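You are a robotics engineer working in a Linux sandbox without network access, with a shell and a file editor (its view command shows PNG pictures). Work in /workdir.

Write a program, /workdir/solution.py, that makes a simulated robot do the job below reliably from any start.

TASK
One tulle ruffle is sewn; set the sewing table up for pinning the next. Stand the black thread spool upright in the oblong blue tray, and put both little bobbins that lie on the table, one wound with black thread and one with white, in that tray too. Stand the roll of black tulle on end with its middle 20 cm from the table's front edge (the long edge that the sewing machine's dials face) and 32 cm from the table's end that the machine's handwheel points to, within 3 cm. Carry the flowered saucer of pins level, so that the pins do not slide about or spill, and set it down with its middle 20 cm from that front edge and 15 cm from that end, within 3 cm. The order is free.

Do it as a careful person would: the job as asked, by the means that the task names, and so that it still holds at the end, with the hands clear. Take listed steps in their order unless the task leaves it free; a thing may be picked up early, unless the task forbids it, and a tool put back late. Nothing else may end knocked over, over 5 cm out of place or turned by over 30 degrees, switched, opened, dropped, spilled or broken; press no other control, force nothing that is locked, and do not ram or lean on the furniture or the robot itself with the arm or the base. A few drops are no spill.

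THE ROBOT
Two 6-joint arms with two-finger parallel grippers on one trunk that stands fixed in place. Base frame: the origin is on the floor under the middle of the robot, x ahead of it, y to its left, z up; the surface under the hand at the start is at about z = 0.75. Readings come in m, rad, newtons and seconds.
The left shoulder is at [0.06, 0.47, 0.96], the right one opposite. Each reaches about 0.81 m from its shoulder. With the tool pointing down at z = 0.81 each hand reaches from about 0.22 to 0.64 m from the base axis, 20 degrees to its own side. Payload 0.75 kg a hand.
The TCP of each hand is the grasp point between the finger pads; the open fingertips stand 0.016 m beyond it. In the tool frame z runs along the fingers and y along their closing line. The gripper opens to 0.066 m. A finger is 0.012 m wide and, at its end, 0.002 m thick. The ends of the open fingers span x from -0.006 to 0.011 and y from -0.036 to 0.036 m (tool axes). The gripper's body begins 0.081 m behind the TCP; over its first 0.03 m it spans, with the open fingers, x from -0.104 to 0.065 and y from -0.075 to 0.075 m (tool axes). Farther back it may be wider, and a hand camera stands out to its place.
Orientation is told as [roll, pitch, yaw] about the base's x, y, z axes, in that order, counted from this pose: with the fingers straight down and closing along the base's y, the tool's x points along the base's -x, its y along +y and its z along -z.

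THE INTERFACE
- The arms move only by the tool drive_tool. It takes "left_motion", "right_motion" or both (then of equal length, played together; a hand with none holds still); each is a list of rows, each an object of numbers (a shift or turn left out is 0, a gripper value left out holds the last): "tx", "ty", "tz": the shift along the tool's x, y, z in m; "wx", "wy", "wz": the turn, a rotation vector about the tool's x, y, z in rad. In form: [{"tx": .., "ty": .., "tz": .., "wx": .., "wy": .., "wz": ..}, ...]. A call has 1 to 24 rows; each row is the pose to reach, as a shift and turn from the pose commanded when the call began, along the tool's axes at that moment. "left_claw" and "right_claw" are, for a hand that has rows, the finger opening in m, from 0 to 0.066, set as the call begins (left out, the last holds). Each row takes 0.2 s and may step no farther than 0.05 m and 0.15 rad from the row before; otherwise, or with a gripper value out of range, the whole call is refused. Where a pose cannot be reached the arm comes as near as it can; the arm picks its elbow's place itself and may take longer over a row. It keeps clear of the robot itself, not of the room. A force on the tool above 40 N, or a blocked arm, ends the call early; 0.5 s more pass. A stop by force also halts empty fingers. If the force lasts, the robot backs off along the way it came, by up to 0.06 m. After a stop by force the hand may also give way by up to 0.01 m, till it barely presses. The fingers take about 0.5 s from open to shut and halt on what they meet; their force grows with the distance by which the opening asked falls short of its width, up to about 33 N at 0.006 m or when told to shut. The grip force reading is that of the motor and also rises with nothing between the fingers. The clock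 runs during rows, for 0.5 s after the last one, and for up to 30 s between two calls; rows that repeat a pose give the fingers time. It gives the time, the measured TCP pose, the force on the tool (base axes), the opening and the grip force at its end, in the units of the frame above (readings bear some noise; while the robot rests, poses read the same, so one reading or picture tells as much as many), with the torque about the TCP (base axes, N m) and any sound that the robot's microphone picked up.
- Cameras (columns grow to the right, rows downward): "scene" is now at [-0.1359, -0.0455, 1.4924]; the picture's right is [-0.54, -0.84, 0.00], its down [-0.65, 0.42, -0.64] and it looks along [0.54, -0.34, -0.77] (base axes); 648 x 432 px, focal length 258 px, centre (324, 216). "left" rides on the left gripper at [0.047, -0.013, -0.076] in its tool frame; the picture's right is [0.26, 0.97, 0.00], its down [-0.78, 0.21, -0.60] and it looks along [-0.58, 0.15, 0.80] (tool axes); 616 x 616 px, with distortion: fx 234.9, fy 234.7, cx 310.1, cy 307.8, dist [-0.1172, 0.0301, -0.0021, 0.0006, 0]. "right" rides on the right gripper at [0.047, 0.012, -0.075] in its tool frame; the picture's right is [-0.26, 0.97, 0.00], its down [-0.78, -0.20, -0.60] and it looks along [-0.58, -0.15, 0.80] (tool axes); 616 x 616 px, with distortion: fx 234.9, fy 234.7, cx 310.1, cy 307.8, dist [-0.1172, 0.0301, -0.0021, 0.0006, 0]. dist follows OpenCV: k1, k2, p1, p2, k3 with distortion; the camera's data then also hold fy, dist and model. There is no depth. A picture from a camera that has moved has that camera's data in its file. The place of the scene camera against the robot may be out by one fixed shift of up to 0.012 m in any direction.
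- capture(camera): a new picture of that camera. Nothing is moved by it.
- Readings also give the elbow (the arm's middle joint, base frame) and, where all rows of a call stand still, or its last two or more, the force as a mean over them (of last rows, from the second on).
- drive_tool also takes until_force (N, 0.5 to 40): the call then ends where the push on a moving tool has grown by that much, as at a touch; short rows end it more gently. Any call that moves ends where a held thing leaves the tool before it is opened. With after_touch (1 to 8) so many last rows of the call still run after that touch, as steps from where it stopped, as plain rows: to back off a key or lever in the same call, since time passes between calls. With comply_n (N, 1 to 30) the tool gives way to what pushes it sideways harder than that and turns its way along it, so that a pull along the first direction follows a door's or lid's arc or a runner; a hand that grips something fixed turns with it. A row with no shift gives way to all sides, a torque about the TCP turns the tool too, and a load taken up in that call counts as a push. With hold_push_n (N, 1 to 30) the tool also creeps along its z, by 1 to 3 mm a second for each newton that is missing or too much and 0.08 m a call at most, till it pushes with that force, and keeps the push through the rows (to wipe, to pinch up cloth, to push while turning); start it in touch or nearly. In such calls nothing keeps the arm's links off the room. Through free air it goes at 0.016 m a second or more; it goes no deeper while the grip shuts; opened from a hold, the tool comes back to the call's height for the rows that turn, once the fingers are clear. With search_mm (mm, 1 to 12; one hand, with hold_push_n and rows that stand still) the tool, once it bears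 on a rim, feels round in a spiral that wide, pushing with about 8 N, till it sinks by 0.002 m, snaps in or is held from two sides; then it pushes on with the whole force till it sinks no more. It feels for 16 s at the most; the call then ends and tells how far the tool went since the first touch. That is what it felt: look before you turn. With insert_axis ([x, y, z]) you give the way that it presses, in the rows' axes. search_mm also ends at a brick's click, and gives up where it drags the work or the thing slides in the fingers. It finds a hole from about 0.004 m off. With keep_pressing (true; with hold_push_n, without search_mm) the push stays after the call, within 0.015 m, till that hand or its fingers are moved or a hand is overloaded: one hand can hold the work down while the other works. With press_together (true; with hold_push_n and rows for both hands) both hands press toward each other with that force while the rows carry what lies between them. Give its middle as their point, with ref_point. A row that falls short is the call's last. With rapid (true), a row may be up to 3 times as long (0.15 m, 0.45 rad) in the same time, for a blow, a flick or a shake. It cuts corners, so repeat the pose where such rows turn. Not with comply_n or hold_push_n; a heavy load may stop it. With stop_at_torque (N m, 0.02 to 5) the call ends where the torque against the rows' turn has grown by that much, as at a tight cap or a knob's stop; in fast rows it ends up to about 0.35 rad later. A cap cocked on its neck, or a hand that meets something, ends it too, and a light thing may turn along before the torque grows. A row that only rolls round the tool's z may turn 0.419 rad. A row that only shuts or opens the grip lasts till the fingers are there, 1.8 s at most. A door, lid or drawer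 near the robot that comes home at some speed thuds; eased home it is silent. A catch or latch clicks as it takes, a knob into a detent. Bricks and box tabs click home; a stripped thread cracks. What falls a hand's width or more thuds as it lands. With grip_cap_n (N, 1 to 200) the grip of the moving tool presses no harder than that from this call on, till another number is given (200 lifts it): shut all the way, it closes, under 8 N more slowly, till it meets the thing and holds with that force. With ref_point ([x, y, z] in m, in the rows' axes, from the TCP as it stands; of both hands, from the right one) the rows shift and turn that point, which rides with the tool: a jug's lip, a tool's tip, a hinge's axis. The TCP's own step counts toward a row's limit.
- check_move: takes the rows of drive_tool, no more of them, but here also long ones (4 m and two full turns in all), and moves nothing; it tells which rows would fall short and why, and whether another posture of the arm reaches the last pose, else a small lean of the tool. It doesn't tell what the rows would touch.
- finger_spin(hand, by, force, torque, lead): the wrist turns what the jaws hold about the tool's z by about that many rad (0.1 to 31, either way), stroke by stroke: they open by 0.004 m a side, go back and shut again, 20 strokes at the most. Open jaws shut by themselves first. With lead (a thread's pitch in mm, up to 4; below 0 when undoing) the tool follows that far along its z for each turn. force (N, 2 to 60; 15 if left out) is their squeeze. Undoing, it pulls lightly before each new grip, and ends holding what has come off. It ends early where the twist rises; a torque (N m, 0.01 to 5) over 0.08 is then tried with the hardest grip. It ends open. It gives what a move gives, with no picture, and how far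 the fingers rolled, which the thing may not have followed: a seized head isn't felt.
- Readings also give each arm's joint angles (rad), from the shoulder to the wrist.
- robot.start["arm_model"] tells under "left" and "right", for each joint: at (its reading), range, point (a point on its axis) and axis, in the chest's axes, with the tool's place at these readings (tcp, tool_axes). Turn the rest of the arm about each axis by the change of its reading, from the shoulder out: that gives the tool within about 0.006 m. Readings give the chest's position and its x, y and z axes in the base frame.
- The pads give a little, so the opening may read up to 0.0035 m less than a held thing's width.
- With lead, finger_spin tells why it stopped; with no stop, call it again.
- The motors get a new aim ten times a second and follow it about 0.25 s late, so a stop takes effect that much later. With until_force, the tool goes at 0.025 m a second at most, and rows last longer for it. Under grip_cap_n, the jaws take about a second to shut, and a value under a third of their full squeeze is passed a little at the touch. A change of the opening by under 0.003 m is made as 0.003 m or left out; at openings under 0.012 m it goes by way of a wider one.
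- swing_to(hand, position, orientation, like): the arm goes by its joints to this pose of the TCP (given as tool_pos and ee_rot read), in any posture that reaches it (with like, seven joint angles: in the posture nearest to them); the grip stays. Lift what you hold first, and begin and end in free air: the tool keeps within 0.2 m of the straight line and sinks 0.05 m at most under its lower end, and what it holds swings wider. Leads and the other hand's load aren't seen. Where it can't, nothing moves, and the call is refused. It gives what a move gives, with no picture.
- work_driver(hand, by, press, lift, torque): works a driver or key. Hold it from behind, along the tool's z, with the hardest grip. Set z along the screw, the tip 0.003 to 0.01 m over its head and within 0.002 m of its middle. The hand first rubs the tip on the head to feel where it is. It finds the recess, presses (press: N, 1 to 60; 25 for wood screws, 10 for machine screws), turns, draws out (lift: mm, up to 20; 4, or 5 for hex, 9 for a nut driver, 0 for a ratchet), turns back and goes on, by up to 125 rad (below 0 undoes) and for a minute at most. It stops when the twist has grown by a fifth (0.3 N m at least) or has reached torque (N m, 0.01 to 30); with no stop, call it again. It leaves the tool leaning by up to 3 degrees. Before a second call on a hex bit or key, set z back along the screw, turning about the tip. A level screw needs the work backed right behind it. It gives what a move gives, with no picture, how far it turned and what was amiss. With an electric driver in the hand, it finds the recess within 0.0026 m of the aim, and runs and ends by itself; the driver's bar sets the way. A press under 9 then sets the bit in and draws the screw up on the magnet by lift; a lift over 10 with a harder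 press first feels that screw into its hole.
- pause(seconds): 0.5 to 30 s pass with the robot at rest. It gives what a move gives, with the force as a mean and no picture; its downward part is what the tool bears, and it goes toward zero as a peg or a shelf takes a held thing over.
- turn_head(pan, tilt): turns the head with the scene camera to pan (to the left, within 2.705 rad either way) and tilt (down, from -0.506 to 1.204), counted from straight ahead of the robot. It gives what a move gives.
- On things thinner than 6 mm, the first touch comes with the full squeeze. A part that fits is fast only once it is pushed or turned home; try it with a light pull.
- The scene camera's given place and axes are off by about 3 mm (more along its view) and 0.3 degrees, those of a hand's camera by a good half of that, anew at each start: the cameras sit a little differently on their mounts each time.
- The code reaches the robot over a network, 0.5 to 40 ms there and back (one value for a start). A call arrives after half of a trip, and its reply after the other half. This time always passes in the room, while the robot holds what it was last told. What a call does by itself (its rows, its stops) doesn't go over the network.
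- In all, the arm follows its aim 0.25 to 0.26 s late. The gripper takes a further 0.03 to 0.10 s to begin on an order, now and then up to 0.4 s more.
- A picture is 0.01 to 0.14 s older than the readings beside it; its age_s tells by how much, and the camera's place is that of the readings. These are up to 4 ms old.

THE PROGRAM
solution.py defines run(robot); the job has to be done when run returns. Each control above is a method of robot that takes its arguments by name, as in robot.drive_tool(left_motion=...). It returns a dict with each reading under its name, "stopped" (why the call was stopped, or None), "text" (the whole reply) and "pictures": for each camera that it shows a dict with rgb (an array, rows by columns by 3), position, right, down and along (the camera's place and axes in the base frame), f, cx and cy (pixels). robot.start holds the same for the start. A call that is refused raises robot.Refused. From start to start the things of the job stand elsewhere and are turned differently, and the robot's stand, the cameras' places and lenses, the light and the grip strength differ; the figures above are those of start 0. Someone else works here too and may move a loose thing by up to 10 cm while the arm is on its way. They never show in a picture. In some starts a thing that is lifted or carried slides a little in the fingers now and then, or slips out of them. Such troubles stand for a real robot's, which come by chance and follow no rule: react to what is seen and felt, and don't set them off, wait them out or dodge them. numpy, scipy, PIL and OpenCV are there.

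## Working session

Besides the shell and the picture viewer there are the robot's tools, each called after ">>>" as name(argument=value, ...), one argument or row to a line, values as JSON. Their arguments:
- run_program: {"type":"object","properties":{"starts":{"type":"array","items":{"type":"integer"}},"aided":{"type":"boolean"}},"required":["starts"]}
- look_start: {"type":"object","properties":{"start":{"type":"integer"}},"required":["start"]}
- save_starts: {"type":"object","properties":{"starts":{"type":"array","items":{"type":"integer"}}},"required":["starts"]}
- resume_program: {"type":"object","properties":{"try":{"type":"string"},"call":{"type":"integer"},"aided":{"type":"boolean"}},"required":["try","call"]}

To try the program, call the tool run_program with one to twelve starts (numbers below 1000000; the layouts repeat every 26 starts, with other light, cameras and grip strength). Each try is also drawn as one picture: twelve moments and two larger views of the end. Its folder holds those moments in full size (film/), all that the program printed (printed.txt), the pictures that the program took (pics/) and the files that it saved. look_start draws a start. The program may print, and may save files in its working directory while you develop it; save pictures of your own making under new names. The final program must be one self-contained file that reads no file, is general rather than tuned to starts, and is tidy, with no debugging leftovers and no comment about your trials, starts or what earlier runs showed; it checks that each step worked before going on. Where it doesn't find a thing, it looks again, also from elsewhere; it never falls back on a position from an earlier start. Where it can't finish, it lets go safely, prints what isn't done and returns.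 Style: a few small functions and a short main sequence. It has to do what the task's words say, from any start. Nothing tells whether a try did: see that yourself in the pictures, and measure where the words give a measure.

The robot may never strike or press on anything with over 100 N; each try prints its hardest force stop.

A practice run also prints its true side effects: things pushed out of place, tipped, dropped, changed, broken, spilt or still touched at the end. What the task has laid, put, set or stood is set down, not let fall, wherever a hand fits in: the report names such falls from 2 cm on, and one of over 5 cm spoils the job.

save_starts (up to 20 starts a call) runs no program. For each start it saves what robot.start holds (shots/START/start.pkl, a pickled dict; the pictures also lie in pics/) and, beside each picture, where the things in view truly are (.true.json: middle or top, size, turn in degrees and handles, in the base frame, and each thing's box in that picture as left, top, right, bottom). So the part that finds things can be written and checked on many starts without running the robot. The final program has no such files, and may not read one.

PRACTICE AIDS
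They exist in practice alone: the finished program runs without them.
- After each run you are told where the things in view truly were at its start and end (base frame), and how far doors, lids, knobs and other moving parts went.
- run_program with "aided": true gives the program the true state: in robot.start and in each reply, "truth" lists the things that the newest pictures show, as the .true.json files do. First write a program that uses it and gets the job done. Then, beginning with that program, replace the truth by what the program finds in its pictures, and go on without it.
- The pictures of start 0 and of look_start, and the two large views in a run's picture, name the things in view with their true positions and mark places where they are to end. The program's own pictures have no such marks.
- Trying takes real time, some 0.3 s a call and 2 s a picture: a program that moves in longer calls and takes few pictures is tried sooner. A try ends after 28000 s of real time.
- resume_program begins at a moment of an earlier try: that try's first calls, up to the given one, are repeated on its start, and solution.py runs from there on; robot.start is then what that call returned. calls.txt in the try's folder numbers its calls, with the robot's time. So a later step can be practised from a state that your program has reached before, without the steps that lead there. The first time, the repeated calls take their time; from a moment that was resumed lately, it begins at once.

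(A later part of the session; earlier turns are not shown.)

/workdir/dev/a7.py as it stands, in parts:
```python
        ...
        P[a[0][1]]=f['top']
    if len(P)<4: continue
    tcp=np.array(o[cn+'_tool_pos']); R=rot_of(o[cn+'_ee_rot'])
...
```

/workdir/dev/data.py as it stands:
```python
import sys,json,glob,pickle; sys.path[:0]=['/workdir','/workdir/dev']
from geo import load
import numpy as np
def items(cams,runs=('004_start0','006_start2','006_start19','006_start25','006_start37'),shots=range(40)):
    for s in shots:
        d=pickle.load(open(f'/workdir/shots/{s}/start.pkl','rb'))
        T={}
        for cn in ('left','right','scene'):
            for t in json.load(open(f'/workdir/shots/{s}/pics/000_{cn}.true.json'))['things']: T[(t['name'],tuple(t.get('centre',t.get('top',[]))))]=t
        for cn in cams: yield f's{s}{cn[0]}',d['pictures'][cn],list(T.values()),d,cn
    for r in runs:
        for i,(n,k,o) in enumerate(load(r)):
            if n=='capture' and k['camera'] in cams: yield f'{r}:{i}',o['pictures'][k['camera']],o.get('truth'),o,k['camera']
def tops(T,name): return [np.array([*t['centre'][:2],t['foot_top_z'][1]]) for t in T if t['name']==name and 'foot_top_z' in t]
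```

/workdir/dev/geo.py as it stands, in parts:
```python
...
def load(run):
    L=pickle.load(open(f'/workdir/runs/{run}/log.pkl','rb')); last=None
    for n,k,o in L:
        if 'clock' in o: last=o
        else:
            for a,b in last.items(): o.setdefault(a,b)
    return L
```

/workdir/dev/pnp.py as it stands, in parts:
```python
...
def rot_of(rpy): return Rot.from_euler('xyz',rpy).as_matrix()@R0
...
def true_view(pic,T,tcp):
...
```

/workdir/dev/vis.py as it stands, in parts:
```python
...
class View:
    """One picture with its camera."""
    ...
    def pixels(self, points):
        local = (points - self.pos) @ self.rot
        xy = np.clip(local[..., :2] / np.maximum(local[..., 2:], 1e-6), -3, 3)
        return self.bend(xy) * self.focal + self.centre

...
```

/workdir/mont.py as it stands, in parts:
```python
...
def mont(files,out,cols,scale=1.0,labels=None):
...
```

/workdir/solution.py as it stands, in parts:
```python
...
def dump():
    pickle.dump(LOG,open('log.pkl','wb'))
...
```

```bash
cd /workdir; cat > dev/a9.py <<'E'
from pnp import *
np.set_printoptions(precision=1,suppress=True,linewidth=180)
for s in range(40):
    d=pickle.load(open(f'/workdir/shots/{s}/start.pkl','rb'))
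    for cn in ('left','right'):
        T=json.load(open(f'/workdir/shots/{s}/pics/000_{cn}.true.json'))['things']
        tcp=np.array(d[cn+'_tool_pos']); R=rot_of(d[cn+'_ee_rot'])
        r=true_view(d['pictures'][cn],T,tcp)
        if r is None or r[3]<4: continue
        x=r[0]
        print(s,cn[0],'dTCP',x[:3]*1e3,'rot',np.degrees(x[3:]),'res %.1f'%r[2],r[3])
E
python3 dev/a9.py; sed -i 's/len(P)<4/len(P)<3/; s/,np.round(o\[cn+._joint angles.\],1))/,np.round(o[cn+"_joint angles"],1)[[0,1,3,5,6]])/' dev/a7.py; python3 dev/a7.py | grep -v "start0\|start2:"
```

```text
0 l dTCP [-0.5 -1.2  0.2] rot [ 1.2 -0.8  1.5] res 0.4 5
1 l dTCP [-8.4 16.3 -2. ] rot [-0.4 -2.2 -0.1] res 0.4 6
2 l dTCP [-3.5  3.8 -1.3] rot [ 2.7 -5.1 -0.6] res 0.4 4
3 l dTCP [-1.5  6.6 -6.6] rot [ 2.3 -3.4 -0.4] res 0.4 6
4 l dTCP [-11.4   0.9  -4.8] rot [-1.4  0.6  2.2] res 0.6 6
5 l dTCP [-93.4  23.    2.6] rot [ -5.8 -22.3  -2.1] res 1.2 6
5 r dTCP [-0.6 -1.5  6.4] rot [ 1.4 -0.3 -3.5] res 0.6 4
6 l dTCP [1.6 0.5 3.6] rot [-1.8  2.3 -3.1] res 1.3 6
7 l dTCP [-10.1  -8.9  -7.6] rot [-1.1 -3.9  2.8] res 0.3 5
8 l dTCP [-1.2  1.6  3.4] rot [-2.2  2.4  3.2] res 0.5 5
9 l dTCP [-58.8  33.8  15.8] rot [ -5.3 -11.6  -4.9] res 1.4 6
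10 l dTCP [ 1.   0.2 -0.9] rot [ 2.2 -2.8  1.9] res 0.5 5
11 l dTCP [-4.2  1.1  0.5] rot [ 0.5  0.5 -2.2] res 0.7 6
12 l dTCP [13.4  1.7 -3.5] rot [ 2.8 -0.6 -0.1] res 0.4 5
13 l dTCP [-5.5  4.6  3.6] rot [-2.1  3.4  0.9] res 0.3 6
14 l dTCP [ 4.5 13.7  1.2] rot [ 0.8  0.5 -4.5] res 0.7 6
15 l dTCP [-77.4  22.3   7.3] rot [ -3.5 -20.1  -2.5] res 5.6 6
16 l dTCP [-2.   6.4  3.9] rot [-0.   1.   2.1] res 0.4 5
17 l dTCP [-21.6  14.2   1.1] rot [-1.7 -3.6 -5.7] res 1.0 6
18 l dTCP [-7.8 10.8  1. ] rot [ 0.7 -0.8  2.5] res 0.5 6
19 l dTCP [-105.1   -9.2  -27.9] rot [  2.5 -33.4  -3.8] res 2.1 5
20 l dTCP [-85.6   9.9  -9.6] rot [ -2.7 -23.1  -2.1] res 5.1 6
21 l dTCP [-5.3 -1.2  0.5] rot [-0.1 -1.   4.8] res 0.3 5
22 l dTCP [-59.5  -3.8 -33.8] rot [  2.7 -15.1   1.1] res 1.0 6
23 l dTCP [-3.4 -4.2  1.1] rot [-1.4  0.1 -2.3] res 0.5 5
24 l dTCP [19.4 -2.6 -5.1] rot [4.  2.1 0.4] res 0.7 4
26 l dTCP [-8.2 -3.9 -0.3] rot [ 1.7 -3.2  1.7] res 0.6 6
27 l dTCP [ 2.9  3.2 -2.2] rot [ 2.1  0.4 -0.4] res 0.2 5
28 l dTCP [ 3.6 -0.5 -5.3] rot [ 3.5 -4.4 -0.4] res 0.6 4
29 l dTCP [-1.9  7.7 -4.6] rot [ 1.8 -3.5 -0.2] res 0.6 6
30 l dTCP [-14.9  -2.4  -7.1] rot [-0.7  0.   2.1] res 1.0 6
31 l dTCP [0.9 7.1 3.4] rot [-1.4  1.3 -1.8] res 0.5 6
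32 l dTCP [-5.1  0.8 -1.1] rot [-1.9  1.6 -2.6] res 0.4 5
32 r dTCP [ 1.8 -3.9 -5.2] rot [2.6 0.8 1.6] res 0.3 4
33 l dTCP [-7.6 -5.2  7. ] rot [-2.2 -1.5  2.3] res 0.2 4
34 l dTCP [-1.3  1.9  2.2] rot [-2.3  2.3  3.1] res 0.5 5
35 l dTCP [-77.3  29.8  19.2] rot [ -5.9 -18.2  -6.4] res 2.8 5
36 l dTCP [ 6.8  6.3 -4.9] rot [ 0.6 -2.3  2.3] res 0.6 6
37 l dTCP [-94.4   5.7 -16.5] rot [  0.1 -23.9  -2.3] res 2.0 6
38 l dTCP [-13.   16.5   7.4] rot [-0.1 -4.8 -0.7] res 0.8 5
39 l dTCP [-16.2   5.5  -2.8] rot [-2.   0.6  0.8] res 0.4 6
006_start19:14 l dTCP [ 99.  -31.2 -39.1] rot base [ 6.7 28.6  1.9] tool [15.1 25.2 -2.2] res 10.55 [1.1 0.4 1.2 1.5 0.3]
006_start19:32 r dTCP [-2.8 -1.   4.8] rot base [ 2.1  3.7 -0.2] tool [-3.6  2.2  0.5] res 0.11 [1.  0.3 1.5 1.2 0.5]
006_start19:38 r dTCP [-0.3  3.3  5.8] rot base [3.8 3.6 0.7] tool [-5.2 -0.3 -1.3] res 0.40 [ 0.7  0.1  1.6  1.5 -0.1]
006_start25:10 l dTCP [ 0.7 -5.  -3.5] rot base [ 1.7 -5.  -0.5] tool [-4.9  2.1  0.4] res 0.11 [ 1.1  0.5  1.1  1.5 -0.6]
006_start25:20 l dTCP [ 2.7 -3.6 -4.4] rot base [ 2.2 -4.2 -2.3] tool [-4.4 -2.3  1.9] res 0.13 [0.9 0.4 1.6 1.2 0.3]
006_start25:38 r dTCP [-2.7  1.7  1.1] rot base [-0.9 -2.4  1.6] tool [ 1.9  1.1 -2.1] res 0.73 [ 1.   0.6  0.8  1.5 -0.6]
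006_start25:44 r dTCP [-1.5  0.8  0.9] rot base [-0.9 -2.1  1.9] tool [ 1.7  0.5 -2.4] res 0.80 [ 0.9  0.4  1.3  1.3 -0.5]
006_start25:46 r dTCP [-0.3  1.  -0. ] rot base [-0.4 -1.5  1.6] tool [ 1.7 -0.3 -1.4] res 0.68 [1.1 0.8 0.7 1.9 0. ]
006_start37:24 l dTCP [ 1.7 -0.7  2.7] rot base [ 0.7  0.5 -0.7] tool [0.4 0.9 0.7] res 0.42 [ 1.   0.1  1.8  1.1 -0.3]
006_start37:44 r dTCP [ 5.6  4.9 -3.9] rot base [-1.8 -3.9 -4.2] tool [3.6 1.8 4.4] res 0.35 [ 1.1  0.5  1.2  1.5 -0.5]
006_start37:46 r dTCP [ 8.8  3.6 -3.7] rot base [-0.9 -2.7 -3.4] tool [ 3.  -1.7  2.9] res 0.32 [1.1 0.3 1.4 1.3 0.5]
```

```bash
cd /workdir; cat dev/e6.py; cat dev/a6.py; python3 - <<'E'
import pickle
d=pickle.load(open('shots/3/start.pkl','rb')); print(d['arm_model']['left']); print([k for k in d])
E
```

```text
VERB=False
def run(robot):
    robot=Rec(robot)
    try: main(robot)
    finally: dump()
def main(robot):
    rng=np.random.default_rng(int(abs(robot.start['right_tool_pos'][1])*1e4))
    L=Arm(robot,'left');Rr=Arm(robot,'right')
    L.move([0.3,0.45,1.0],tool_rot(0,0)); 
    for a,poses in ((Rr,[([0.30,-0.45,0.9],0,0,0),([0.33,-0.3,0.86],30,0,0),([0.33,-0.1,0.86],50,5,0),([0.3,0.05,0.86],65,15,0),([0.3,-0.1,1.0],50,10,0),([0.56,-0.4,1.0],10,12,0),([0.68,-0.44,0.99],45,55,90),([0.5,-0.5,0.99],60,55,90),([0.36,-0.5,0.86],75,58,90),([0.36,-0.5,1.0],0,0,0)]),
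                    (L,[([0.30,0.3,0.9],-30,0,0),([0.33,0.15,0.87],-50,0,0),([0.3,0.0,0.87],-60,5,0),([0.3,-0.07,0.87],-65,20,0),([0.28,0.0,0.89],-170,15,0)])):
        for p,h,l,s in poses:
            R=tool_rot(D(h),D(l),D(s))
            if a.move(p,R) is None: continue
            q0=a.K.ik(a.cp,a.cR,a.q[J]); qc=q0.copy()
            for i in range(14):
                qc=q0+rng.uniform(-1,1,6)*[0.025,0.05,0.04,0.04,0.05,0.04]
                p1,R1=a.K.fk(qc)[:2]
                a.move(p1,R1,step=0.008,turn=0.03,hold=1)
import sys; sys.path[:0]=['/workdir','/workdir/dev']
from geo import *; from kin import *; from base import rot_of
np.set_printoptions(precision=1,suppress=True,linewidth=180)
rows=[]
for ri,run in enumerate(('009_start3','009_start16')):
  L=load(run); st=L[0][2]
  for side in ('right','left'):
    K=Kin(st,side); cp=np.array(st[side+'_tool_pos']); cR=rot_of(st[side+'_ee_rot']); qp=np.array(st[side+'_joint angles'])[J]; g=0
    for n,k,o in L:
        if n=='drive_tool' and side+'_motion' in k:
            r=k[side+'_motion'][-1]; cp=cp+cR@[r['tx'],r['ty'],r['tz']]; cR=cR@Rot.from_rotvec([r['wx'],r['wy'],r['wz']]).as_matrix()
            q=K.ik(np.array(o[side+'_tool_pos']),rot_of(o[side+'_ee_rot']),np.array(o[side+'_joint angles'])[J]); qn=K.ik(cp,cR,q)
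            small=len(k[side+'_motion'])>1 and k[side+'_motion'][-1]==k[side+'_motion'][-2]
            if not small: g+=1
            p,R,Jm,P=K.fk(q); com=p-R[:,2]*0.11
            arm=-np.cross(Jm[3:].T,com-P)[:,2]
            if small: rows.append(dict(run=ri,side=side,g=g,dq=q-qp,e=qn-q,q=q,arm=arm,P=P))
            qp=q
pickle.dump(rows,open('dev/fric.pkl','wb'))
for ri in (0,1):
 for side in ('right','left'):
  for g in sorted({r['g'] for r in rows if r['side']==side}):
    S=[r for r in rows if r['run']==ri and r['side']==side and r['g']==g]; e=np.array([r['e'] for r in S])*1e3; dq=np.array([r['dq'] for r in S])*1e3
    if ri==1 and g%2: continue
    s=f'{ri}{side[0]}{g:2d} arm {S[0]["arm"][1]:.2f} {S[0]["arm"][2]:.2f} {S[0]["arm"][3]:5.2f} {S[0]["arm"][4]:5.2f}'
    for j in range(6):
        a=e[dq[:,j]>6,j]; b=e[dq[:,j]<-6,j]
        s+=f' | {np.mean(a) if len(a) else 0:4.0f}~{np.std(a) if len(a) else 0:1.0f} {np.mean(b) if len(b) else 0:4.0f}~{np.std(b) if len(b) else 0:1.0f}'
    print(s)
{'at': [1.06919, 0.40335, 0.0, 0.991, 0.00017, 1.76069, 1.06692], 'range': [[-3.05433, 3.05433], [-1.81514, 1.22173], [0.0, 0.0], [0.03491, 3.10669], [-3.05433, 3.05433], [-1.8326, 2.19911], [-3.05433, 3.05433]], 'point': [[0.06, 0.47, -0.0481], [0.06, 0.47, 0.0], [0.06, 0.47, 0.0], [0.143, 0.3187, 0.2526], [0.2376, 0.1461, 0.2877], [0.285, 0.0598, 0.3052], [0.2843, 0.061, 0.2005]], 'axis': [[0.0, 0.0, -1.0], [0.8768, 0.4809, 0.0], [0.0, 0.0, 0.0], [0.8768, 0.4809, 0.0], [-0.4734, 0.8632, -0.1755], [0.8768, 0.4808, -0.0002], [0.0066, -0.0118, 0.9999]], 'slides': [False, False, False, False, False, False, False], 'tcp': [0.2837, 0.0621, 0.1055], 'tool_axes': [[-1.0, 0.0014, 0.0058], [0.0015, 0.9999, 0.0117], [-0.0058, 0.0118, -0.9999]]}
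['stopped', 'text', 'clock', 'left_tool_pos', 'left_ee_rot', 'left_wrist_force', 'left_ft_torque', 'left_gripper_width', 'left_finger_force', 'left_joint angles', 'left_elbow', 'right_tool_pos', 'right_ee_rot', 'right_wrist_force', 'right_ft_torque', 'right_gripper_width', 'right_finger_force', 'right_joint angles', 'right_elbow', 'chest position', 'chest axes', 'head pan, tilt', 'pictures', 'arm_model']
```

```bash
cd /workdir; python3 dev/a6.py
```

```text
0r 1 arm 0.24 0.26  0.00  0.01 |    6~2   -1~3 |   12~2  -12~1 |    7~1  -11~0 |  -10~2  -15~2 |    6~2   -1~2 |   15~4    8~4
0r 2 arm 0.32 0.24  0.00  0.00 |    4~2   -3~2 |   14~1  -15~3 |    6~1  -10~2 |   -4~4   -4~3 |    7~1   -3~2 |    3~3   -0~4
0r 3 arm 0.45 0.28 -0.00  0.01 |    2~2   -3~1 |   10~1  -25~2 |   10~0   -7~2 |    8~3    3~2 |    4~4   -7~2 |    1~5   -5~4
0r 4 arm 0.55 0.30  0.00  0.02 |    2~1   -4~1 |    7~2  -36~3 |    6~2   -3~3 |   13~3    6~2 |   -2~3   -5~4 |   -1~3   -8~1
0r 5 arm 0.42 0.31  0.00  0.02 |   -0~1   -5~1 |   10~3  -21~2 |    5~3  -13~3 |    7~2    6~2 |    6~2   -5~2 |   -2~4   -8~3
0r 6 arm 0.48 0.32 -0.00  0.02 |    6~1    1~1 |    7~2  -28~0 |    5~2  -12~3 |   -8~2  -14~1 |    4~2   -7~3 |    5~3    1~2
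0r 7 arm 0.55 0.33 -0.06  0.01 |    6~1   -2~1 |    3~1  -38~1 |    1~3  -12~2 |   -8~4  -18~1 |   -2~3  -10~4 |    5~3    3~3
0r 8 arm 0.40 0.27 -0.07 -0.03 |    6~1    0~0 |    5~0  -30~1 |    0~1  -16~2 |  -11~2  -15~1 |   -2~2  -10~2 |    8~2    6~1
0r 9 arm 0.30 0.14 -0.04 -0.06 |    0~1   -8~1 |    0~1  -31~1 |    3~3  -10~1 |  -13~3  -16~3 |   -3~2  -13~1 |   12~3    7~3
0r10 arm 0.30 0.28 -0.00 -0.01 |   10~1    5~1 |    9~1  -18~1 |    3~3  -13~1 |  -11~2  -18~1 |    5~2   -3~3 |   13~3    8~4
0l 2 arm 0.29 0.25 -0.00 -0.00 |    5~2    1~2 |   16~2  -15~3 |    4~2  -10~2 |  -12~2  -16~3 |    5~2   -3~3 |   11~2    7~3
0l 3 arm 0.41 0.26  0.00  0.00 |    2~1   -3~2 |   16~1  -22~0 |    6~2   -8~2 |   -2~3   -7~1 |    3~1   -6~6 |    3~3   -3~3
0l 4 arm 0.51 0.29  0.00  0.01 |    3~0   -4~1 |   12~1  -31~2 |    9~5   -5~2 |    1~2   -0~1 |    1~2   -6~4 |    3~2   -7~2
0l 5 arm 0.55 0.32  0.00  0.03 |    4~1   -3~1 |   11~1  -34~2 |    8~2   -3~4 |    5~2   -0~4 |   -1~4   -8~2 |    1~3   -8~4
0l 6 arm 0.53 0.29 -0.02 -0.01 |    2~1   -3~1 |   11~1  -36~2 |   14~3   -1~3 |    4~2   -1~3 |    0~3   -5~3 |    0~2   -6~1
1r 2 arm 0.32 0.24  0.00  0.00 |    4~1   -2~1 |   17~1  -17~2 |    5~2   -7~2 |    4~2   -2~2 |    6~1   -3~4 |    5~1   -1~2
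1r 4 arm 0.54 0.31 -0.00  0.02 |    1~0   -4~1 |    6~1  -38~1 |    7~4   -6~5 |   19~3   15~2 |    2~3   -6~4 |   -2~4   -9~3
1r 6 arm 0.48 0.32  0.00  0.02 |    5~1   -0~2 |    9~2  -33~1 |    9~3   -4~1 |   -5~2  -12~2 |    2~4   -7~1 |    6~3    3~4
1r 8 arm 0.40 0.27 -0.07 -0.03 |    4~1   -1~2 |    4~2  -33~1 |    7~2   -7~2 |   -8~2  -13~1 |   -4~2  -12~2 |    4~2    4~2
1r10 arm 0.30 0.29 -0.00  0.00 |   10~1    5~1 |   12~1  -19~2 |    4~1  -10~2 |  -10~1  -15~2 |    6~4    1~3 |   13~2    7~2
1l 2 arm 0.29 0.25 -0.00 -0.00 |    3~2   -2~1 |   16~2  -10~1 |    3~3  -10~2 |   -4~3  -13~1 |    8~2   -2~1 |    8~3    6~4
1l 4 arm 0.51 0.29  0.00  0.00 |    3~1   -2~1 |   12~1  -27~1 |    4~1   -4~4 |    6~2    2~2 |    3~3   -5~4 |    1~1   -5~3
1l 6 arm 0.52 0.28 -0.02 -0.01 |    2~1   -2~1 |   12~3    0~0 |    8~1   -3~4 |    7~2    1~2 |    2~2   -6~2 |    1~3   -6~3
```

```bash
mkdir -p /workdir/src; cd /workdir; cat > src/00_head.py <<'E'
"""Sets the sewing table up: bobbins and spool into the tray, tulle roll and saucer of pins to their places."""
import math
from collections import namedtuple

import cv2
import numpy as np
from scipy.optimize import least_squares
from scipy.spatial.transform import Rotation

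TABLE_Z = 0.75
UP = np.array([0.0, 0.0, 1.0])
TOOL_DOWN = np.diag([-1.0, 1.0, -1.0])


class Setback(Exception):
    """A step did not work and has to be begun anew."""


# ---------------------------------------------------------------- geometry

def length(v):
    return np.linalg.norm(v, axis=-1)


def unit(v):
    return v / length(v)[..., None]


def at(place, z):
    return np.array([place[0], place[1], z])


def along(angle):
    return np.array([math.cos(angle), math.sin(angle), 0.0])


def around(count):
    """Points on the level unit circle."""
    angles = np.arange(count) * 2 * np.pi / count
    return np.c_[np.cos(angles), np.sin(angles), np.zeros(count)]


def turn(rotvec):
    return cv2.Rodrigues(np.asarray(rotvec, float))[0]


def turn_between(start, end):
    return Rotation.from_matrix(end @ start.T).as_rotvec()


def tool_axes(heading, lean, spin=0.0):
    """Fingers down, their tips leant toward the heading, then spun about themselves."""
    return turn(UP * heading) @ turn([0, -lean, 0]) @ TOOL_DOWN @ turn(UP * spin)

E
cat > src/30_arm.py <<'E'

# ---------------------------------------------------------------- arms

class Arm:
    """One arm. Its joints stick within a band round their aims, so the aims are set ahead by that band."""

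    JOINTS = [0, 1, 3, 4, 5, 6]

    def __init__(self, robot, side):
        self.robot, self.side = robot, side
        self.sign = 1 if side == "left" else -1
        model, chest = robot.start["arm_model"][side], np.array(robot.start["chest position"])
        self.zero, self.limits, points, axes = (np.array(model[k])[self.JOINTS] for k in ("at", "range", "point", "axis"))
        self.points, self.axes = points + chest, unit(axes)
        self.home = model["tcp"] + chest, Rotation.from_matrix(np.transpose(model["tool_axes"])).as_matrix()
        self.shoulder = self.points[1]
        self.read(robot.start)
        self.aim, self.edge = self.q, np.zeros(6)

    def read(self, reply):
        self.pos = np.array(reply[self.side + "_tool_pos"])
        self.rot = Rotation.from_euler("xyz", reply[self.side + "_ee_rot"]).as_matrix() @ TOOL_DOWN
        self.width = reply[self.side + "_gripper_width"]
        angles = np.array(reply[self.side + "_joint angles"])[self.JOINTS]
        exact = self.inverse(self.pos, self.rot, angles, margin=-1)
        self.q = exact if exact is not None and np.abs(exact - angles).max() < 0.03 else angles

    def forward(self, q):
        """The tool's place, axes and Jacobian at joint angles q."""
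        rot, shift, axes, points = np.eye(3), np.zeros(3), [], []
        for axis, point, angle in zip(self.axes, self.points, q - self.zero):
            axes.append(rot @ axis)
            points.append(rot @ point + shift)
            rot = rot @ turn(axis * angle)
            shift = points[-1] - rot @ point
        pos, axes = rot @ self.home[0] + shift, np.array(axes)
        return pos, rot @ self.home[1], np.c_[np.cross(axes, pos - points), axes].T

    def inverse(self, pos, rot, q, margin=0.08):
        """Joint angles near q for a pose; None if there are none that far within the joints' limits."""
        for _ in range(30):
            now_pos, now_rot, jacobian = self.forward(q)
            miss = np.r_[pos - now_pos, turn_between(now_rot, rot)]
            if np.abs(miss).max() < 1e-5:
                free = np.minimum(q - self.limits[:, 0], self.limits[:, 1] - q)
                return q if free.min() > margin and free[2] > 3 * margin else None
            step = np.linalg.solve(jacobian.T @ jacobian + 1e-6 * np.eye(6), jacobian.T @ miss)
            q = q + step * min(1, 0.4 / np.abs(step).max())
        return None

    def bearing(self, place):
        return math.atan2(place[1] - self.shoulder[1], place[0] - self.shoulder[0])

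    def band(self, q):
        """By how much an aim leads its joint: the middle and half width of the band (rad)."""
        pos, rot, _ = self.forward(q)
        lever = length((pos - 0.11 * rot[:, 2] - self.shoulder)[:2])
        return (np.array([0, -45 * (lever - 0.25), -2, 0, -1, 0]) / 1000,
                np.array([5, 11 + 54 * lever, 13, 4, 7, 4]) / 2000)

    def line(self, start, end, q, fractions):
        """Joint angles along the straight line between two poses; None if it leaves the arm's reach."""
        twist, path = turn_between(start[1], end[1]), []
        for t in fractions:
            q = self.inverse(start[0] + (end[0] - start[0]) * t, turn(twist * t) @ start[1], q, margin=0.02)
            if q is None:
                return None
            path.append(q)
        return path

    def lead(self, path):
        """The aims that make the joints follow a path."""
        middle, half = self.band(self.q)
        extra = np.clip(self.aim - self.q - middle - self.edge * half, -0.02, 0.02)
        anchor, aims = self.q, []
        for q in path:
            moves = np.abs(q - anchor) > 0.001
            self.edge, anchor = np.where(moves, np.sign(q - anchor), self.edge), np.where(moves, q, anchor)
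            middle, half = self.band(q)
            aims.append(q + middle + self.edge * half + extra)
        return aims

    def drive(self, aims, opening=None, **options):
        pos, rot, _ = self.forward(self.aim)
        rows = []
        for aim in aims:
            to_pos, to_rot, _ = self.forward(aim)
            row = np.r_[(to_pos - pos) @ rot, turn_between(rot, to_rot) @ rot]
            rows.append(dict(zip(("tx", "ty", "tz", "wx", "wy", "wz"), row.tolist())))
        options[self.side + "_motion"] = rows
        if opening is not None:
            options[self.side + "_claw"] = float(opening)
        self.arrive(self.robot.drive_tool(**options), aims[-1])

    def arrive(self, reply, aim):
        self.read(reply)
        self.aim = aim
        if reply["stopped"] or "out of reach" in reply["text"] or np.abs(aim - self.q).max() > 0.1:
            self.aim, self.edge = self.q, np.zeros(6)
            raise Setback(f"the {self.side} arm did not get there ({reply['stopped'] or 'it fell short'})")

    def glide(self, pos, rot=None, step=0.022, **options):
        """Go straight to a pose, gently at both ends, by at most step (m) a row."""
        rot = self.rot if rot is None else rot
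        twist = turn_between(self.rot, rot)
        count = math.ceil(1.5 * max(length(pos - self.pos), 0.25 * length(twist)) / step) + 2
        if count > 24:
            self.glide((self.pos + pos) / 2, turn(twist / 2) @ self.rot, step, **options)
            return self.glide(pos, rot, step, **options)
        t = np.arange(1, count + 1) / count
        path = self.line((self.pos, self.rot), (pos, rot), self.q, t * t * (3 - 2 * t))
        if path is None:
            raise Setback(f"the way is out of the {self.side} arm's reach")
        return self.drive(self.lead(path), **options)

    def swing(self, pos, rot, q):
        """Go by the joints to a pose in the posture q."""
        angles = Rotation.from_matrix(rot @ TOOL_DOWN).as_euler("xyz")
        self.edge = np.zeros(6)
        self.arrive(self.robot.swing_to(hand=self.side, position=pos.tolist(), orientation=angles.tolist(),
                                        like=np.insert(q, 2, 0.0).tolist()), q)

    def fingers(self, opening, rows=4, **options):
        self.drive([self.aim] * rows, opening, **options)

E
cat > dev/wrap.py <<'E'


# ================= DEV ONLY
import pickle, time, traceback
LOG=[]
np.set_printoptions(precision=4,suppress=True,linewidth=200)
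class Rec:
    def __init__(s,robot):
        s.r=robot; s.start=robot.start; s.Refused=robot.Refused; LOG.append(('start',{},robot.start))
        if 'arm_model' not in s.start: s.start['arm_model']=pickle.load(open('/workdir/shots/0/start.pkl','rb'))['arm_model']
    def __getattr__(s,n):
        f=getattr(s.r,n)
        def g(**k):
            o=f(**k); LOG.append((n,k,o)); return o
        return g
def truth(name=None):
    for n,k,o in LOG[::-1]:
        if o.get('truth'): return [t for t in o['truth'] if (name is None or t['name']==name) and ('centre' in t or 'strip' in t['name'])]
    return []
_run=run
def run(robot):
    try: _run(Rec(robot))
    except Exception: traceback.print_exc(); print(traceback.format_exc())
    finally:
        for n,k,o in LOG:
            for p in o.get('pictures',{}).values(): p['png']=cv2.imencode('.png',p['rgb'])[1]; p['rgb']=None
        pickle.dump(LOG,open('log.pkl','wb'))
E
cat > dev/e7.py <<'E'
def run(robot):
    D=math.radians
    rng=np.random.default_rng(int(abs(robot.start['right_tool_pos'][1])*1e4))
    L,R=Arm(robot,'left'),Arm(robot,'right')
    def park(a):
        p=np.array([0.27,0.55*a.sign,1.02]); r=tool_axes(a.bearing(p),0); a.swing(p,r,a.inverse(p,r,a.q))
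    park(L); park(R)
    for a in (R,L):
        for i in range(5):
            p=np.array([rng.uniform(0.25,0.42),-a.sign*rng.uniform(-0.25,0.03),1.0]); r=tool_axes(a.bearing(p)+rng.uniform(-1,1),rng.uniform(0,0.2))
            if a.inverse(p,r,a.q) is None: continue
            s=''
            for d,st in (([0,0,0],.022),([0,0,-.06],.015),(np.r_[rng.normal(0,.01,2),-.03],.008),(np.r_[rng.normal(0,.003,2),-0.015],.005),(np.r_[rng.normal(0,.003,3)],.005),([0,0,0],.005),([0,0,0.03],.008),([0.03,a.sign*0.1,0],.015),([0,0,-0.03],.008)):
                p=p+d; a.glide(p,r,st); s+=' %s/%.1f'%(np.round((a.pos-p)*1e3).astype(int),np.degrees(length(turn_between(a.rot,r))))
            print(a.side[0],s)
            a.glide(at(p,1.0))
        park(a)
    for x,h,l in ((0.23,0,0),(0.215,0,0),(0.2,0,0),(0.2,0,-15),(0.2,90,0),(0.22,90,0),(0.24,90,0),(0.2,0,-25)):
        p=np.array([x,-0.2,0.77]); r=tool_axes(D(h),D(l)); pos,rot,_=R.forward(R.aim)
        rows=[]
        for pp in (np.array([0.3,-0.2,1.0]),at(p,0.95),p):
            rows.append(dict(zip(("tx", "ty", "tz", "wx", "wy", "wz"),np.r_[(pp-pos)@rot,turn_between(rot,r)@rot].tolist())))
        o=robot.check_move(right_motion=rows); print(x,h,l,{k:v for k,v in o.items() if k!='truth'})
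E
cat > build.sh <<'E'
#!/bin/bash
# build.sh final | dev | <experiment file>
cd /workdir
case $1 in
 final) cat src/*.py > solution.py;;
 dev) cat src/*.py dev/wrap.py > solution.py; [ -f dev/hooks.py ] && cat dev/hooks.py >> solution.py;;
 *) cat src/*.py $1 dev/wrap.py > solution.py;;
esac
python3 -c "import solution"
E
chmod +x build.sh; ./build.sh dev/e7.py
python3 - <<'E'
import re
s=open('/workdir/dev/geo.py').read()
s=s.replace("    for n,k,o in L:\n","    for n,k,o in L:\n        for p in o.get('pictures',{}).values():\n            if p.get('rgb') is None: p['rgb']=cv2.imdecode(p['png'],1)\n")
open('/workdir/dev/geo.py','w').write(s)
E
```

```text
(no output)
```

>>> run_program(
  starts=[19],
  aided=true,
)

```text
start 19: the program ran to its end; ended at 235 s after 106 calls; force stops 0; side effects: none; picture: runs/010_start19/film.png
truly, at the start (base frame, m): thread spool middle [0.269, 0.107, 0.777], turned -7.0 degrees; bobbin tray top [0.328, 0.026, 0.752], turned -110.0 degrees; wound bobbin middle [0.38, -0.081, 0.756], turned 70.0 degrees; wound bobbin middle [0.258, -0.178, 0.756], turned -139.0 degrees; tulle roll middle [0.57, -0.304, 0.83], turned -115.0 degrees; sewing table front strip top [0.26, 0.298, 0.75], turned -90.0 degrees; flowered saucer middle [0.731, -0.278, 0.764], turned -90.0 degrees; bobbin tray middle [0.328, 0.026, 0.758], turned -110.0 degrees; gathered tulle ruffle middle [0.543, -0.03, 0.78], its own corners [[0.497, -0.118, 0.751], [0.504, 0.058, 0.786], [0.504, 0.068, 0.812], [0.496, -0.09, 0.816]], 44% lying open; thread spool middle [0.31, 0.248, 0.777], turned -90.0 degrees; speed slider middle [0.78, 0.005, 0.959], slid to 0.022 (shut 0.022, open 0.044); reverse lever middle [0.776, 0.061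, 0.976], slid to -0.0 (shut 0.0, open 0.012); stitch length dial middle [0.773, -0.131, 0.971], turned to 60.0 degrees (shut 0.0, open 180.0); stitch pattern dial middle [0.772, -0.134, 0.873], turned to 0.0 degrees (shut 0.0, open 180.0)
truly, at the end (base frame, m): thread spool middle [0.269, 0.107, 0.777], turned -7.0 degrees; bobbin tray top [0.328, 0.026, 0.752], turned -110.0 degrees; wound bobbin middle [0.38, -0.081, 0.756], turned 70.0 degrees; wound bobbin middle [0.258, -0.178, 0.756], turned -139.0 degrees; tulle roll middle [0.57, -0.304, 0.83], turned -115.0 degrees; sewing table front strip top [0.26, 0.298, 0.75], turned -90.0 degrees; flowered saucer middle [0.731, -0.278, 0.764], turned -90.0 degrees; thread spool middle [0.31, 0.248, 0.777], turned -90.0 degrees; sewing machine plug middle [0.45, -0.515, 0.668], turned 0.0 degrees
truly, parts that move: speed slider slides from 22 (shut) to 44 (open) mm: 22 at the start, 22 to 22 on the way, 22 at the end; reverse lever slides from 0 (shut) to 12 (open) mm: -0 at the start, -0 to -0 on the way, -0 at the end; stitch length dial turns from 0 (shut) to 180 (open) degrees: 60 at the start, 60 to 60 on the way, 60 at the end; stitch pattern dial turns from 0 (shut) to 180 (open) degrees: 0 at the start, 0 to 0 on the way, 0 at the end; power switch turns from -14 (shut) to 14 (open) degrees: 14 at the start, 14 to 14 on the way, 14 at the end; stitch width wheel turns from -50 (shut) to 50 (open) degrees: -0 at the start, -0 to -0 on the way, -0 at the end; handwheel turns from 0 (shut) to 360 (open) degrees: -0 at the start, -0 to -0 on the way, -0 at the end; starch spray trigger turns from 0 (shut) to 22 (open) degrees: -0 at the start, -0 to -0 on the way, -0 at the end
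0 0]/0.1 [1 0 3]/0.3
l  [ 0  1 -1]/0.4 [ 1 -1  2]/0.3 [-1  1 -2]/0.4 [ 1 -1  1]/0.5 [-1  1  0]/0.2 [-1  0  0]/0.2 [1 0 0]/0.5 [ 0 -1  2]/0.5 [0 1 0]/0.4
l  [-1 -1  0]/0.2 [0 0 0]/0.3 [0 1 0]/0.2 [ 0 -1  1]/0.1 [-1  2 -4]/0.2 [-1 -1  2]/0.6 [0 1 0]/0.3 [ 2 -1  1]/0.4 [0 2 1]/0.3
l  [0 0 2]/0.7 [ 0 -1  0]/0.3 [0 0 0]/0.1 [0 0 0]/0.2 [ 0 -1  0]/0.5 [0 1 0]/0.3 [ 0  1 -1]/0.5 [ 1 -2  2]/0.5 [ 1  1 -1]/0.2
l  [-1  0 -1]/0.3 [ 0 -1  1]/0.3 [1 0 0]/0.5 [0 0 0]/0.1 [0 0 0]/0.4 [1 0 0]/0.3 [-1  1 -1]/0.2 [ 0 -2  1]/0.3 [0 1 1]/0.1
0.23 0 0 {'stopped': None, 'text': 'every row is in reach', 'every row is in reach': '', 'pictures': {}}
0.215 0 0 {'stopped': None, 'text': 'every row is in reach', 'every row is in reach': '', 'pictures': {}}
0.2 0 0 {'stopped': None, 'text': "right hand would fall short: row 3 (row 3: the arm would meet the robot's body; short by 0.025 m and 0.0 rad; no clear posture reaches the last pose from here; it does with the tool turned by [-0.192, 0.192, 0.0] rad about the base axes)", 'right hand would fall short': "row 3 (row 3: the arm would meet the robot's body; short by 0.025 m and 0.0 rad; no clear posture reaches the last pose from here; it does with the tool turned by [-0.192, 0.192, 0.0] rad about the base axes)", 'pictures': {}}
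0.2 0 -15 {'stopped': None, 'text': 'every row is in reach', 'every row is in reach': '', 'pictures': {}}
0.2 90 0 {'stopped': None, 'text': "right hand would fall short: row 3 (row 3: the arm would meet the robot's body; short by 0.083 m and 0.0 rad; no clear posture reaches the last pose from here)", 'right hand would fall short': "row 3 (row 3: the arm would meet the robot's body; short by 0.083 m and 0.0 rad; no clear posture reaches the last pose from here)", 'pictures': {}}
0.22 90 0 {'stopped': None, 'text': "right hand would fall short: row 3 (row 3: the arm would meet the robot's body; short by 0.062 m and 0.0 rad; no clear posture reaches the last pose from here; it does with the tool turned by [0.0, 0.524, 0.0] rad about the base axes)", 'right hand would fall short': "row 3 (row 3: the arm would meet the robot's body; short by 0.062 m and 0.0 rad; no clear posture reaches the last pose from here; it does with the tool turned by [0.0, 0.524, 0.0] rad about the base axes)", 'pictures': {}}
0.24 90 0 {'stopped': None, 'text': 'every row is in reach', 'every row is in reach': '', 'pictures': {}}
0.2 0 -25 {'stopped': None, 'text': 'every row is in reach', 'every row is in reach': '', 'pictures': {}}
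```

```bash
cd /workdir; head -7 runs/010_start19/printed.txt
```

```text
r  [0 0 0]/0.4 [0 0 1]/0.6 [0 0 0]/0.3 [0 0 1]/0.1 [ 0  0 -2]/0.4 [-1  1  0]/0.5 [-1  0  0]/0.4 [1 0 1]/0.4 [ 0 -1  2]/0.3
r  [-1  0  1]/0.3 [2 0 1]/0.4 [0 0 0]/0.3 [-1  0  0]/0.1 [ 1 -1 -1]/0.3 [ 1  0 -1]/0.2 [-1  0  0]/0.3 [1 1 1]/0.3 [ 0 -1  2]/0.5
r  [-1 -1  2]/0.1 [0 2 2]/0.5 [-1 -1 -3]/0.5 [0 0 2]/0.2 [ 0  0 -1]/0.2 [0 0 0]/0.2 [ 0 -1 -1]/0.3 [0 1 2]/0.1 [0 0 2]/0.3
r  [0 0 2]/0.5 [1 2 1]/0.3 [ 0  0 -1]/0.3 [ 0 -1  0]/0.5 [-1  1 -1]/0.4 [0 0 2]/0.4 [-1 -1 -3]/0.3 [1 2 1]/0.4 [ 0 -1  2]/0.2
r  [0 0 1]/0.3 [1 0 1]/0.4 [-1  0  0]/0.3 [1 0 1]/0.3 [-1  0 -2]/0.5 [ 1  1 -1]/0.3 [ 0 -1  0]/0.4 [0 0 0]/0.1 [1 0 3]/0.3
l  [ 0  1 -1]/0.4 [ 1 -1  2]/0.3 [-1  1 -2]/0.4 [ 1 -1  1]/0.5 [-1  1  0]/0.2 [-1  0  0]/0.2 [1 0 0]/0.5 [ 0 -1  2]/0.5 [0 1 0]/0.4
l  [-1 -1  0]/0.2 [0 0 0]/0.3 [0 1 0]/0.2 [ 0 -1  1]/0.1 [-1  2 -4]/0.2 [-1 -1  2]/0.6 [0 1 0]/0.3 [ 2 -1  1]/0.4 [0 2 1]/0.3
```

```bash
cd /workdir; cat > dev/t2.py <<'E'
from data import *; from vis import *
import cv2; from mont import mont
np.set_printoptions(precision=2,suppress=True,linewidth=180)
Rs=pickle.load(open('dev/t1.pkl','rb'))
ok=lambda f: f['good']>0.8 and f['off']<0.2 and 0.8<f['ratio']<1.2 and f['score']>0.18
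miss=[];false=[];stat=[]
def crop(pic,uv,r=30):
    return cv2.resize(cv2.getRectSubPix(pic['rgb'][...,::-1].copy(),(2*r,2*r),tuple(map(float,uv))),(90,90),interpolation=cv2.INTER_CUBIC)
for name,pic,T,o,cn in items(['left','right']):
    v=View(pic); F=[f for f in Rs if f['name']==name]
    for k,p in [('bobbin',p) for p in tops(T,'wound bobbin')]+[('spool',p) for p in tops(T,'thread spool')]:
        uv=v.pixels(p); d=np.linalg.norm(p-v.pos)
        if uv.min()<35 or uv.max()>580 or (p-v.pos)@v.rot[:,2]<0.03 or p[1]>0.38: continue
        hit=any(ok(f) and f['kind']==k and np.degrees(np.arccos(unit(p-v.pos)@unit(f['spot']-v.pos)))<8 for f in F)
        stat.append((k,d,hit))
        if not hit and d<0.42: miss.append((crop(pic,uv),'%s%.2f'%(k[0],d)))
    for f in F:
        if ok(f) and (f['ang']>9 or f['true']!=f['kind']): false.append((crop(pic,f['uv']),'%s%.2f %.2f'%(f['kind'][0],f['score'],f['good'])))
for k in ('bobbin','spool'):
    print(k,[(a,len(S:=[h for kk,d,h in stat if kk==k and a<=d<a+0.05]),sum(S)) for a in np.round(np.arange(0.1,0.6,0.05),2)])
print(len(miss),len(false))
A=miss[:70]+false[:28]
mont([a for a,b in A],'v/a.png',14,1.0,[b for a,b in A])
E
rm -f v/a.png; python3 dev/t2.py
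```

```text
bobbin [(np.float64(0.1), 3, 2), (np.float64(0.15), 4, 4), (np.float64(0.2), 9, 5), (np.float64(0.25), 38, 30), (np.float64(0.3), 66, 55), (np.float64(0.35), 67, 51), (np.float64(0.4), 39, 29), (np.float64(0.45), 14, 10), (np.float64(0.5), 4, 1), (np.float64(0.55), 1, 0)]
spool [(np.float64(0.1), 2, 2), (np.float64(0.15), 19, 17), (np.float64(0.2), 16, 13), (np.float64(0.25), 26, 23), (np.float64(0.3), 31, 26), (np.float64(0.35), 36, 29), (np.float64(0.4), 21, 12), (np.float64(0.45), 13, 6), (np.float64(0.5), 7, 1), (np.float64(0.55), 2, 2)]
70 3
```

View /workdir/v/a.png

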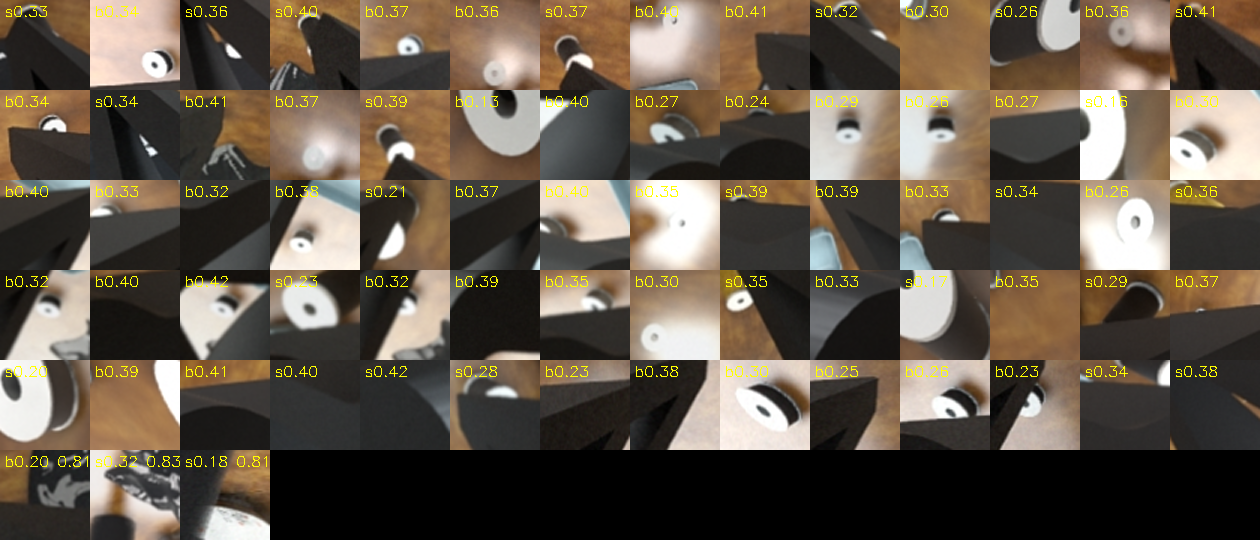

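```bash
cd /workdir; cat > dev/e8.py <<'E'
def run(robot):
    D=math.radians
    L,R=Arm(robot,'left'),Arm(robot,'right')
    def park(a):
        p=np.array([0.25,0.56*a.sign,1.02]); r=tool_axes(a.bearing(p),0); a.swing(p,r,a.inverse(p,r,a.q))
    def look(a,p,h,l):
        try: a.glide(np.array(p),tool_axes(D(h),D(l)),0.035)
        except Setback as e: print(e,p)
        robot.capture(camera=a.side)
    park(R); park(L)
    robot.turn_head(pan=-0.35,tilt=0.85); robot.capture(camera='scene')
    roll=np.array(truth('tulle roll')[0]['centre'])
    look(L,[0.33,0.33,0.95],-70,-10)
    robot.turn_head(pan=0.9,tilt=0.75); robot.capture(camera='scene')
    look(L,[0.27,0.12,0.95],-15,-10)
    L.glide(np.array([0.3,0.4,1.02]),tool_axes(0,0),0.035); park(L)
    look(R,[0.32,-0.30,0.96],70,-10)
    look(R,[0.28,-0.08,0.96],15,-10)
    h=np.degrees(R.bearing(roll))
    look(R,[roll[0]-0.01,roll[1],1.0],h,12)
    look(R,at(roll,0.945)+along(D(h+90))*0.028,h,12)
    R.glide(R.pos+UP*0.06); park(R)
E
./build.sh dev/e8.py
```

```text
(no output)
```

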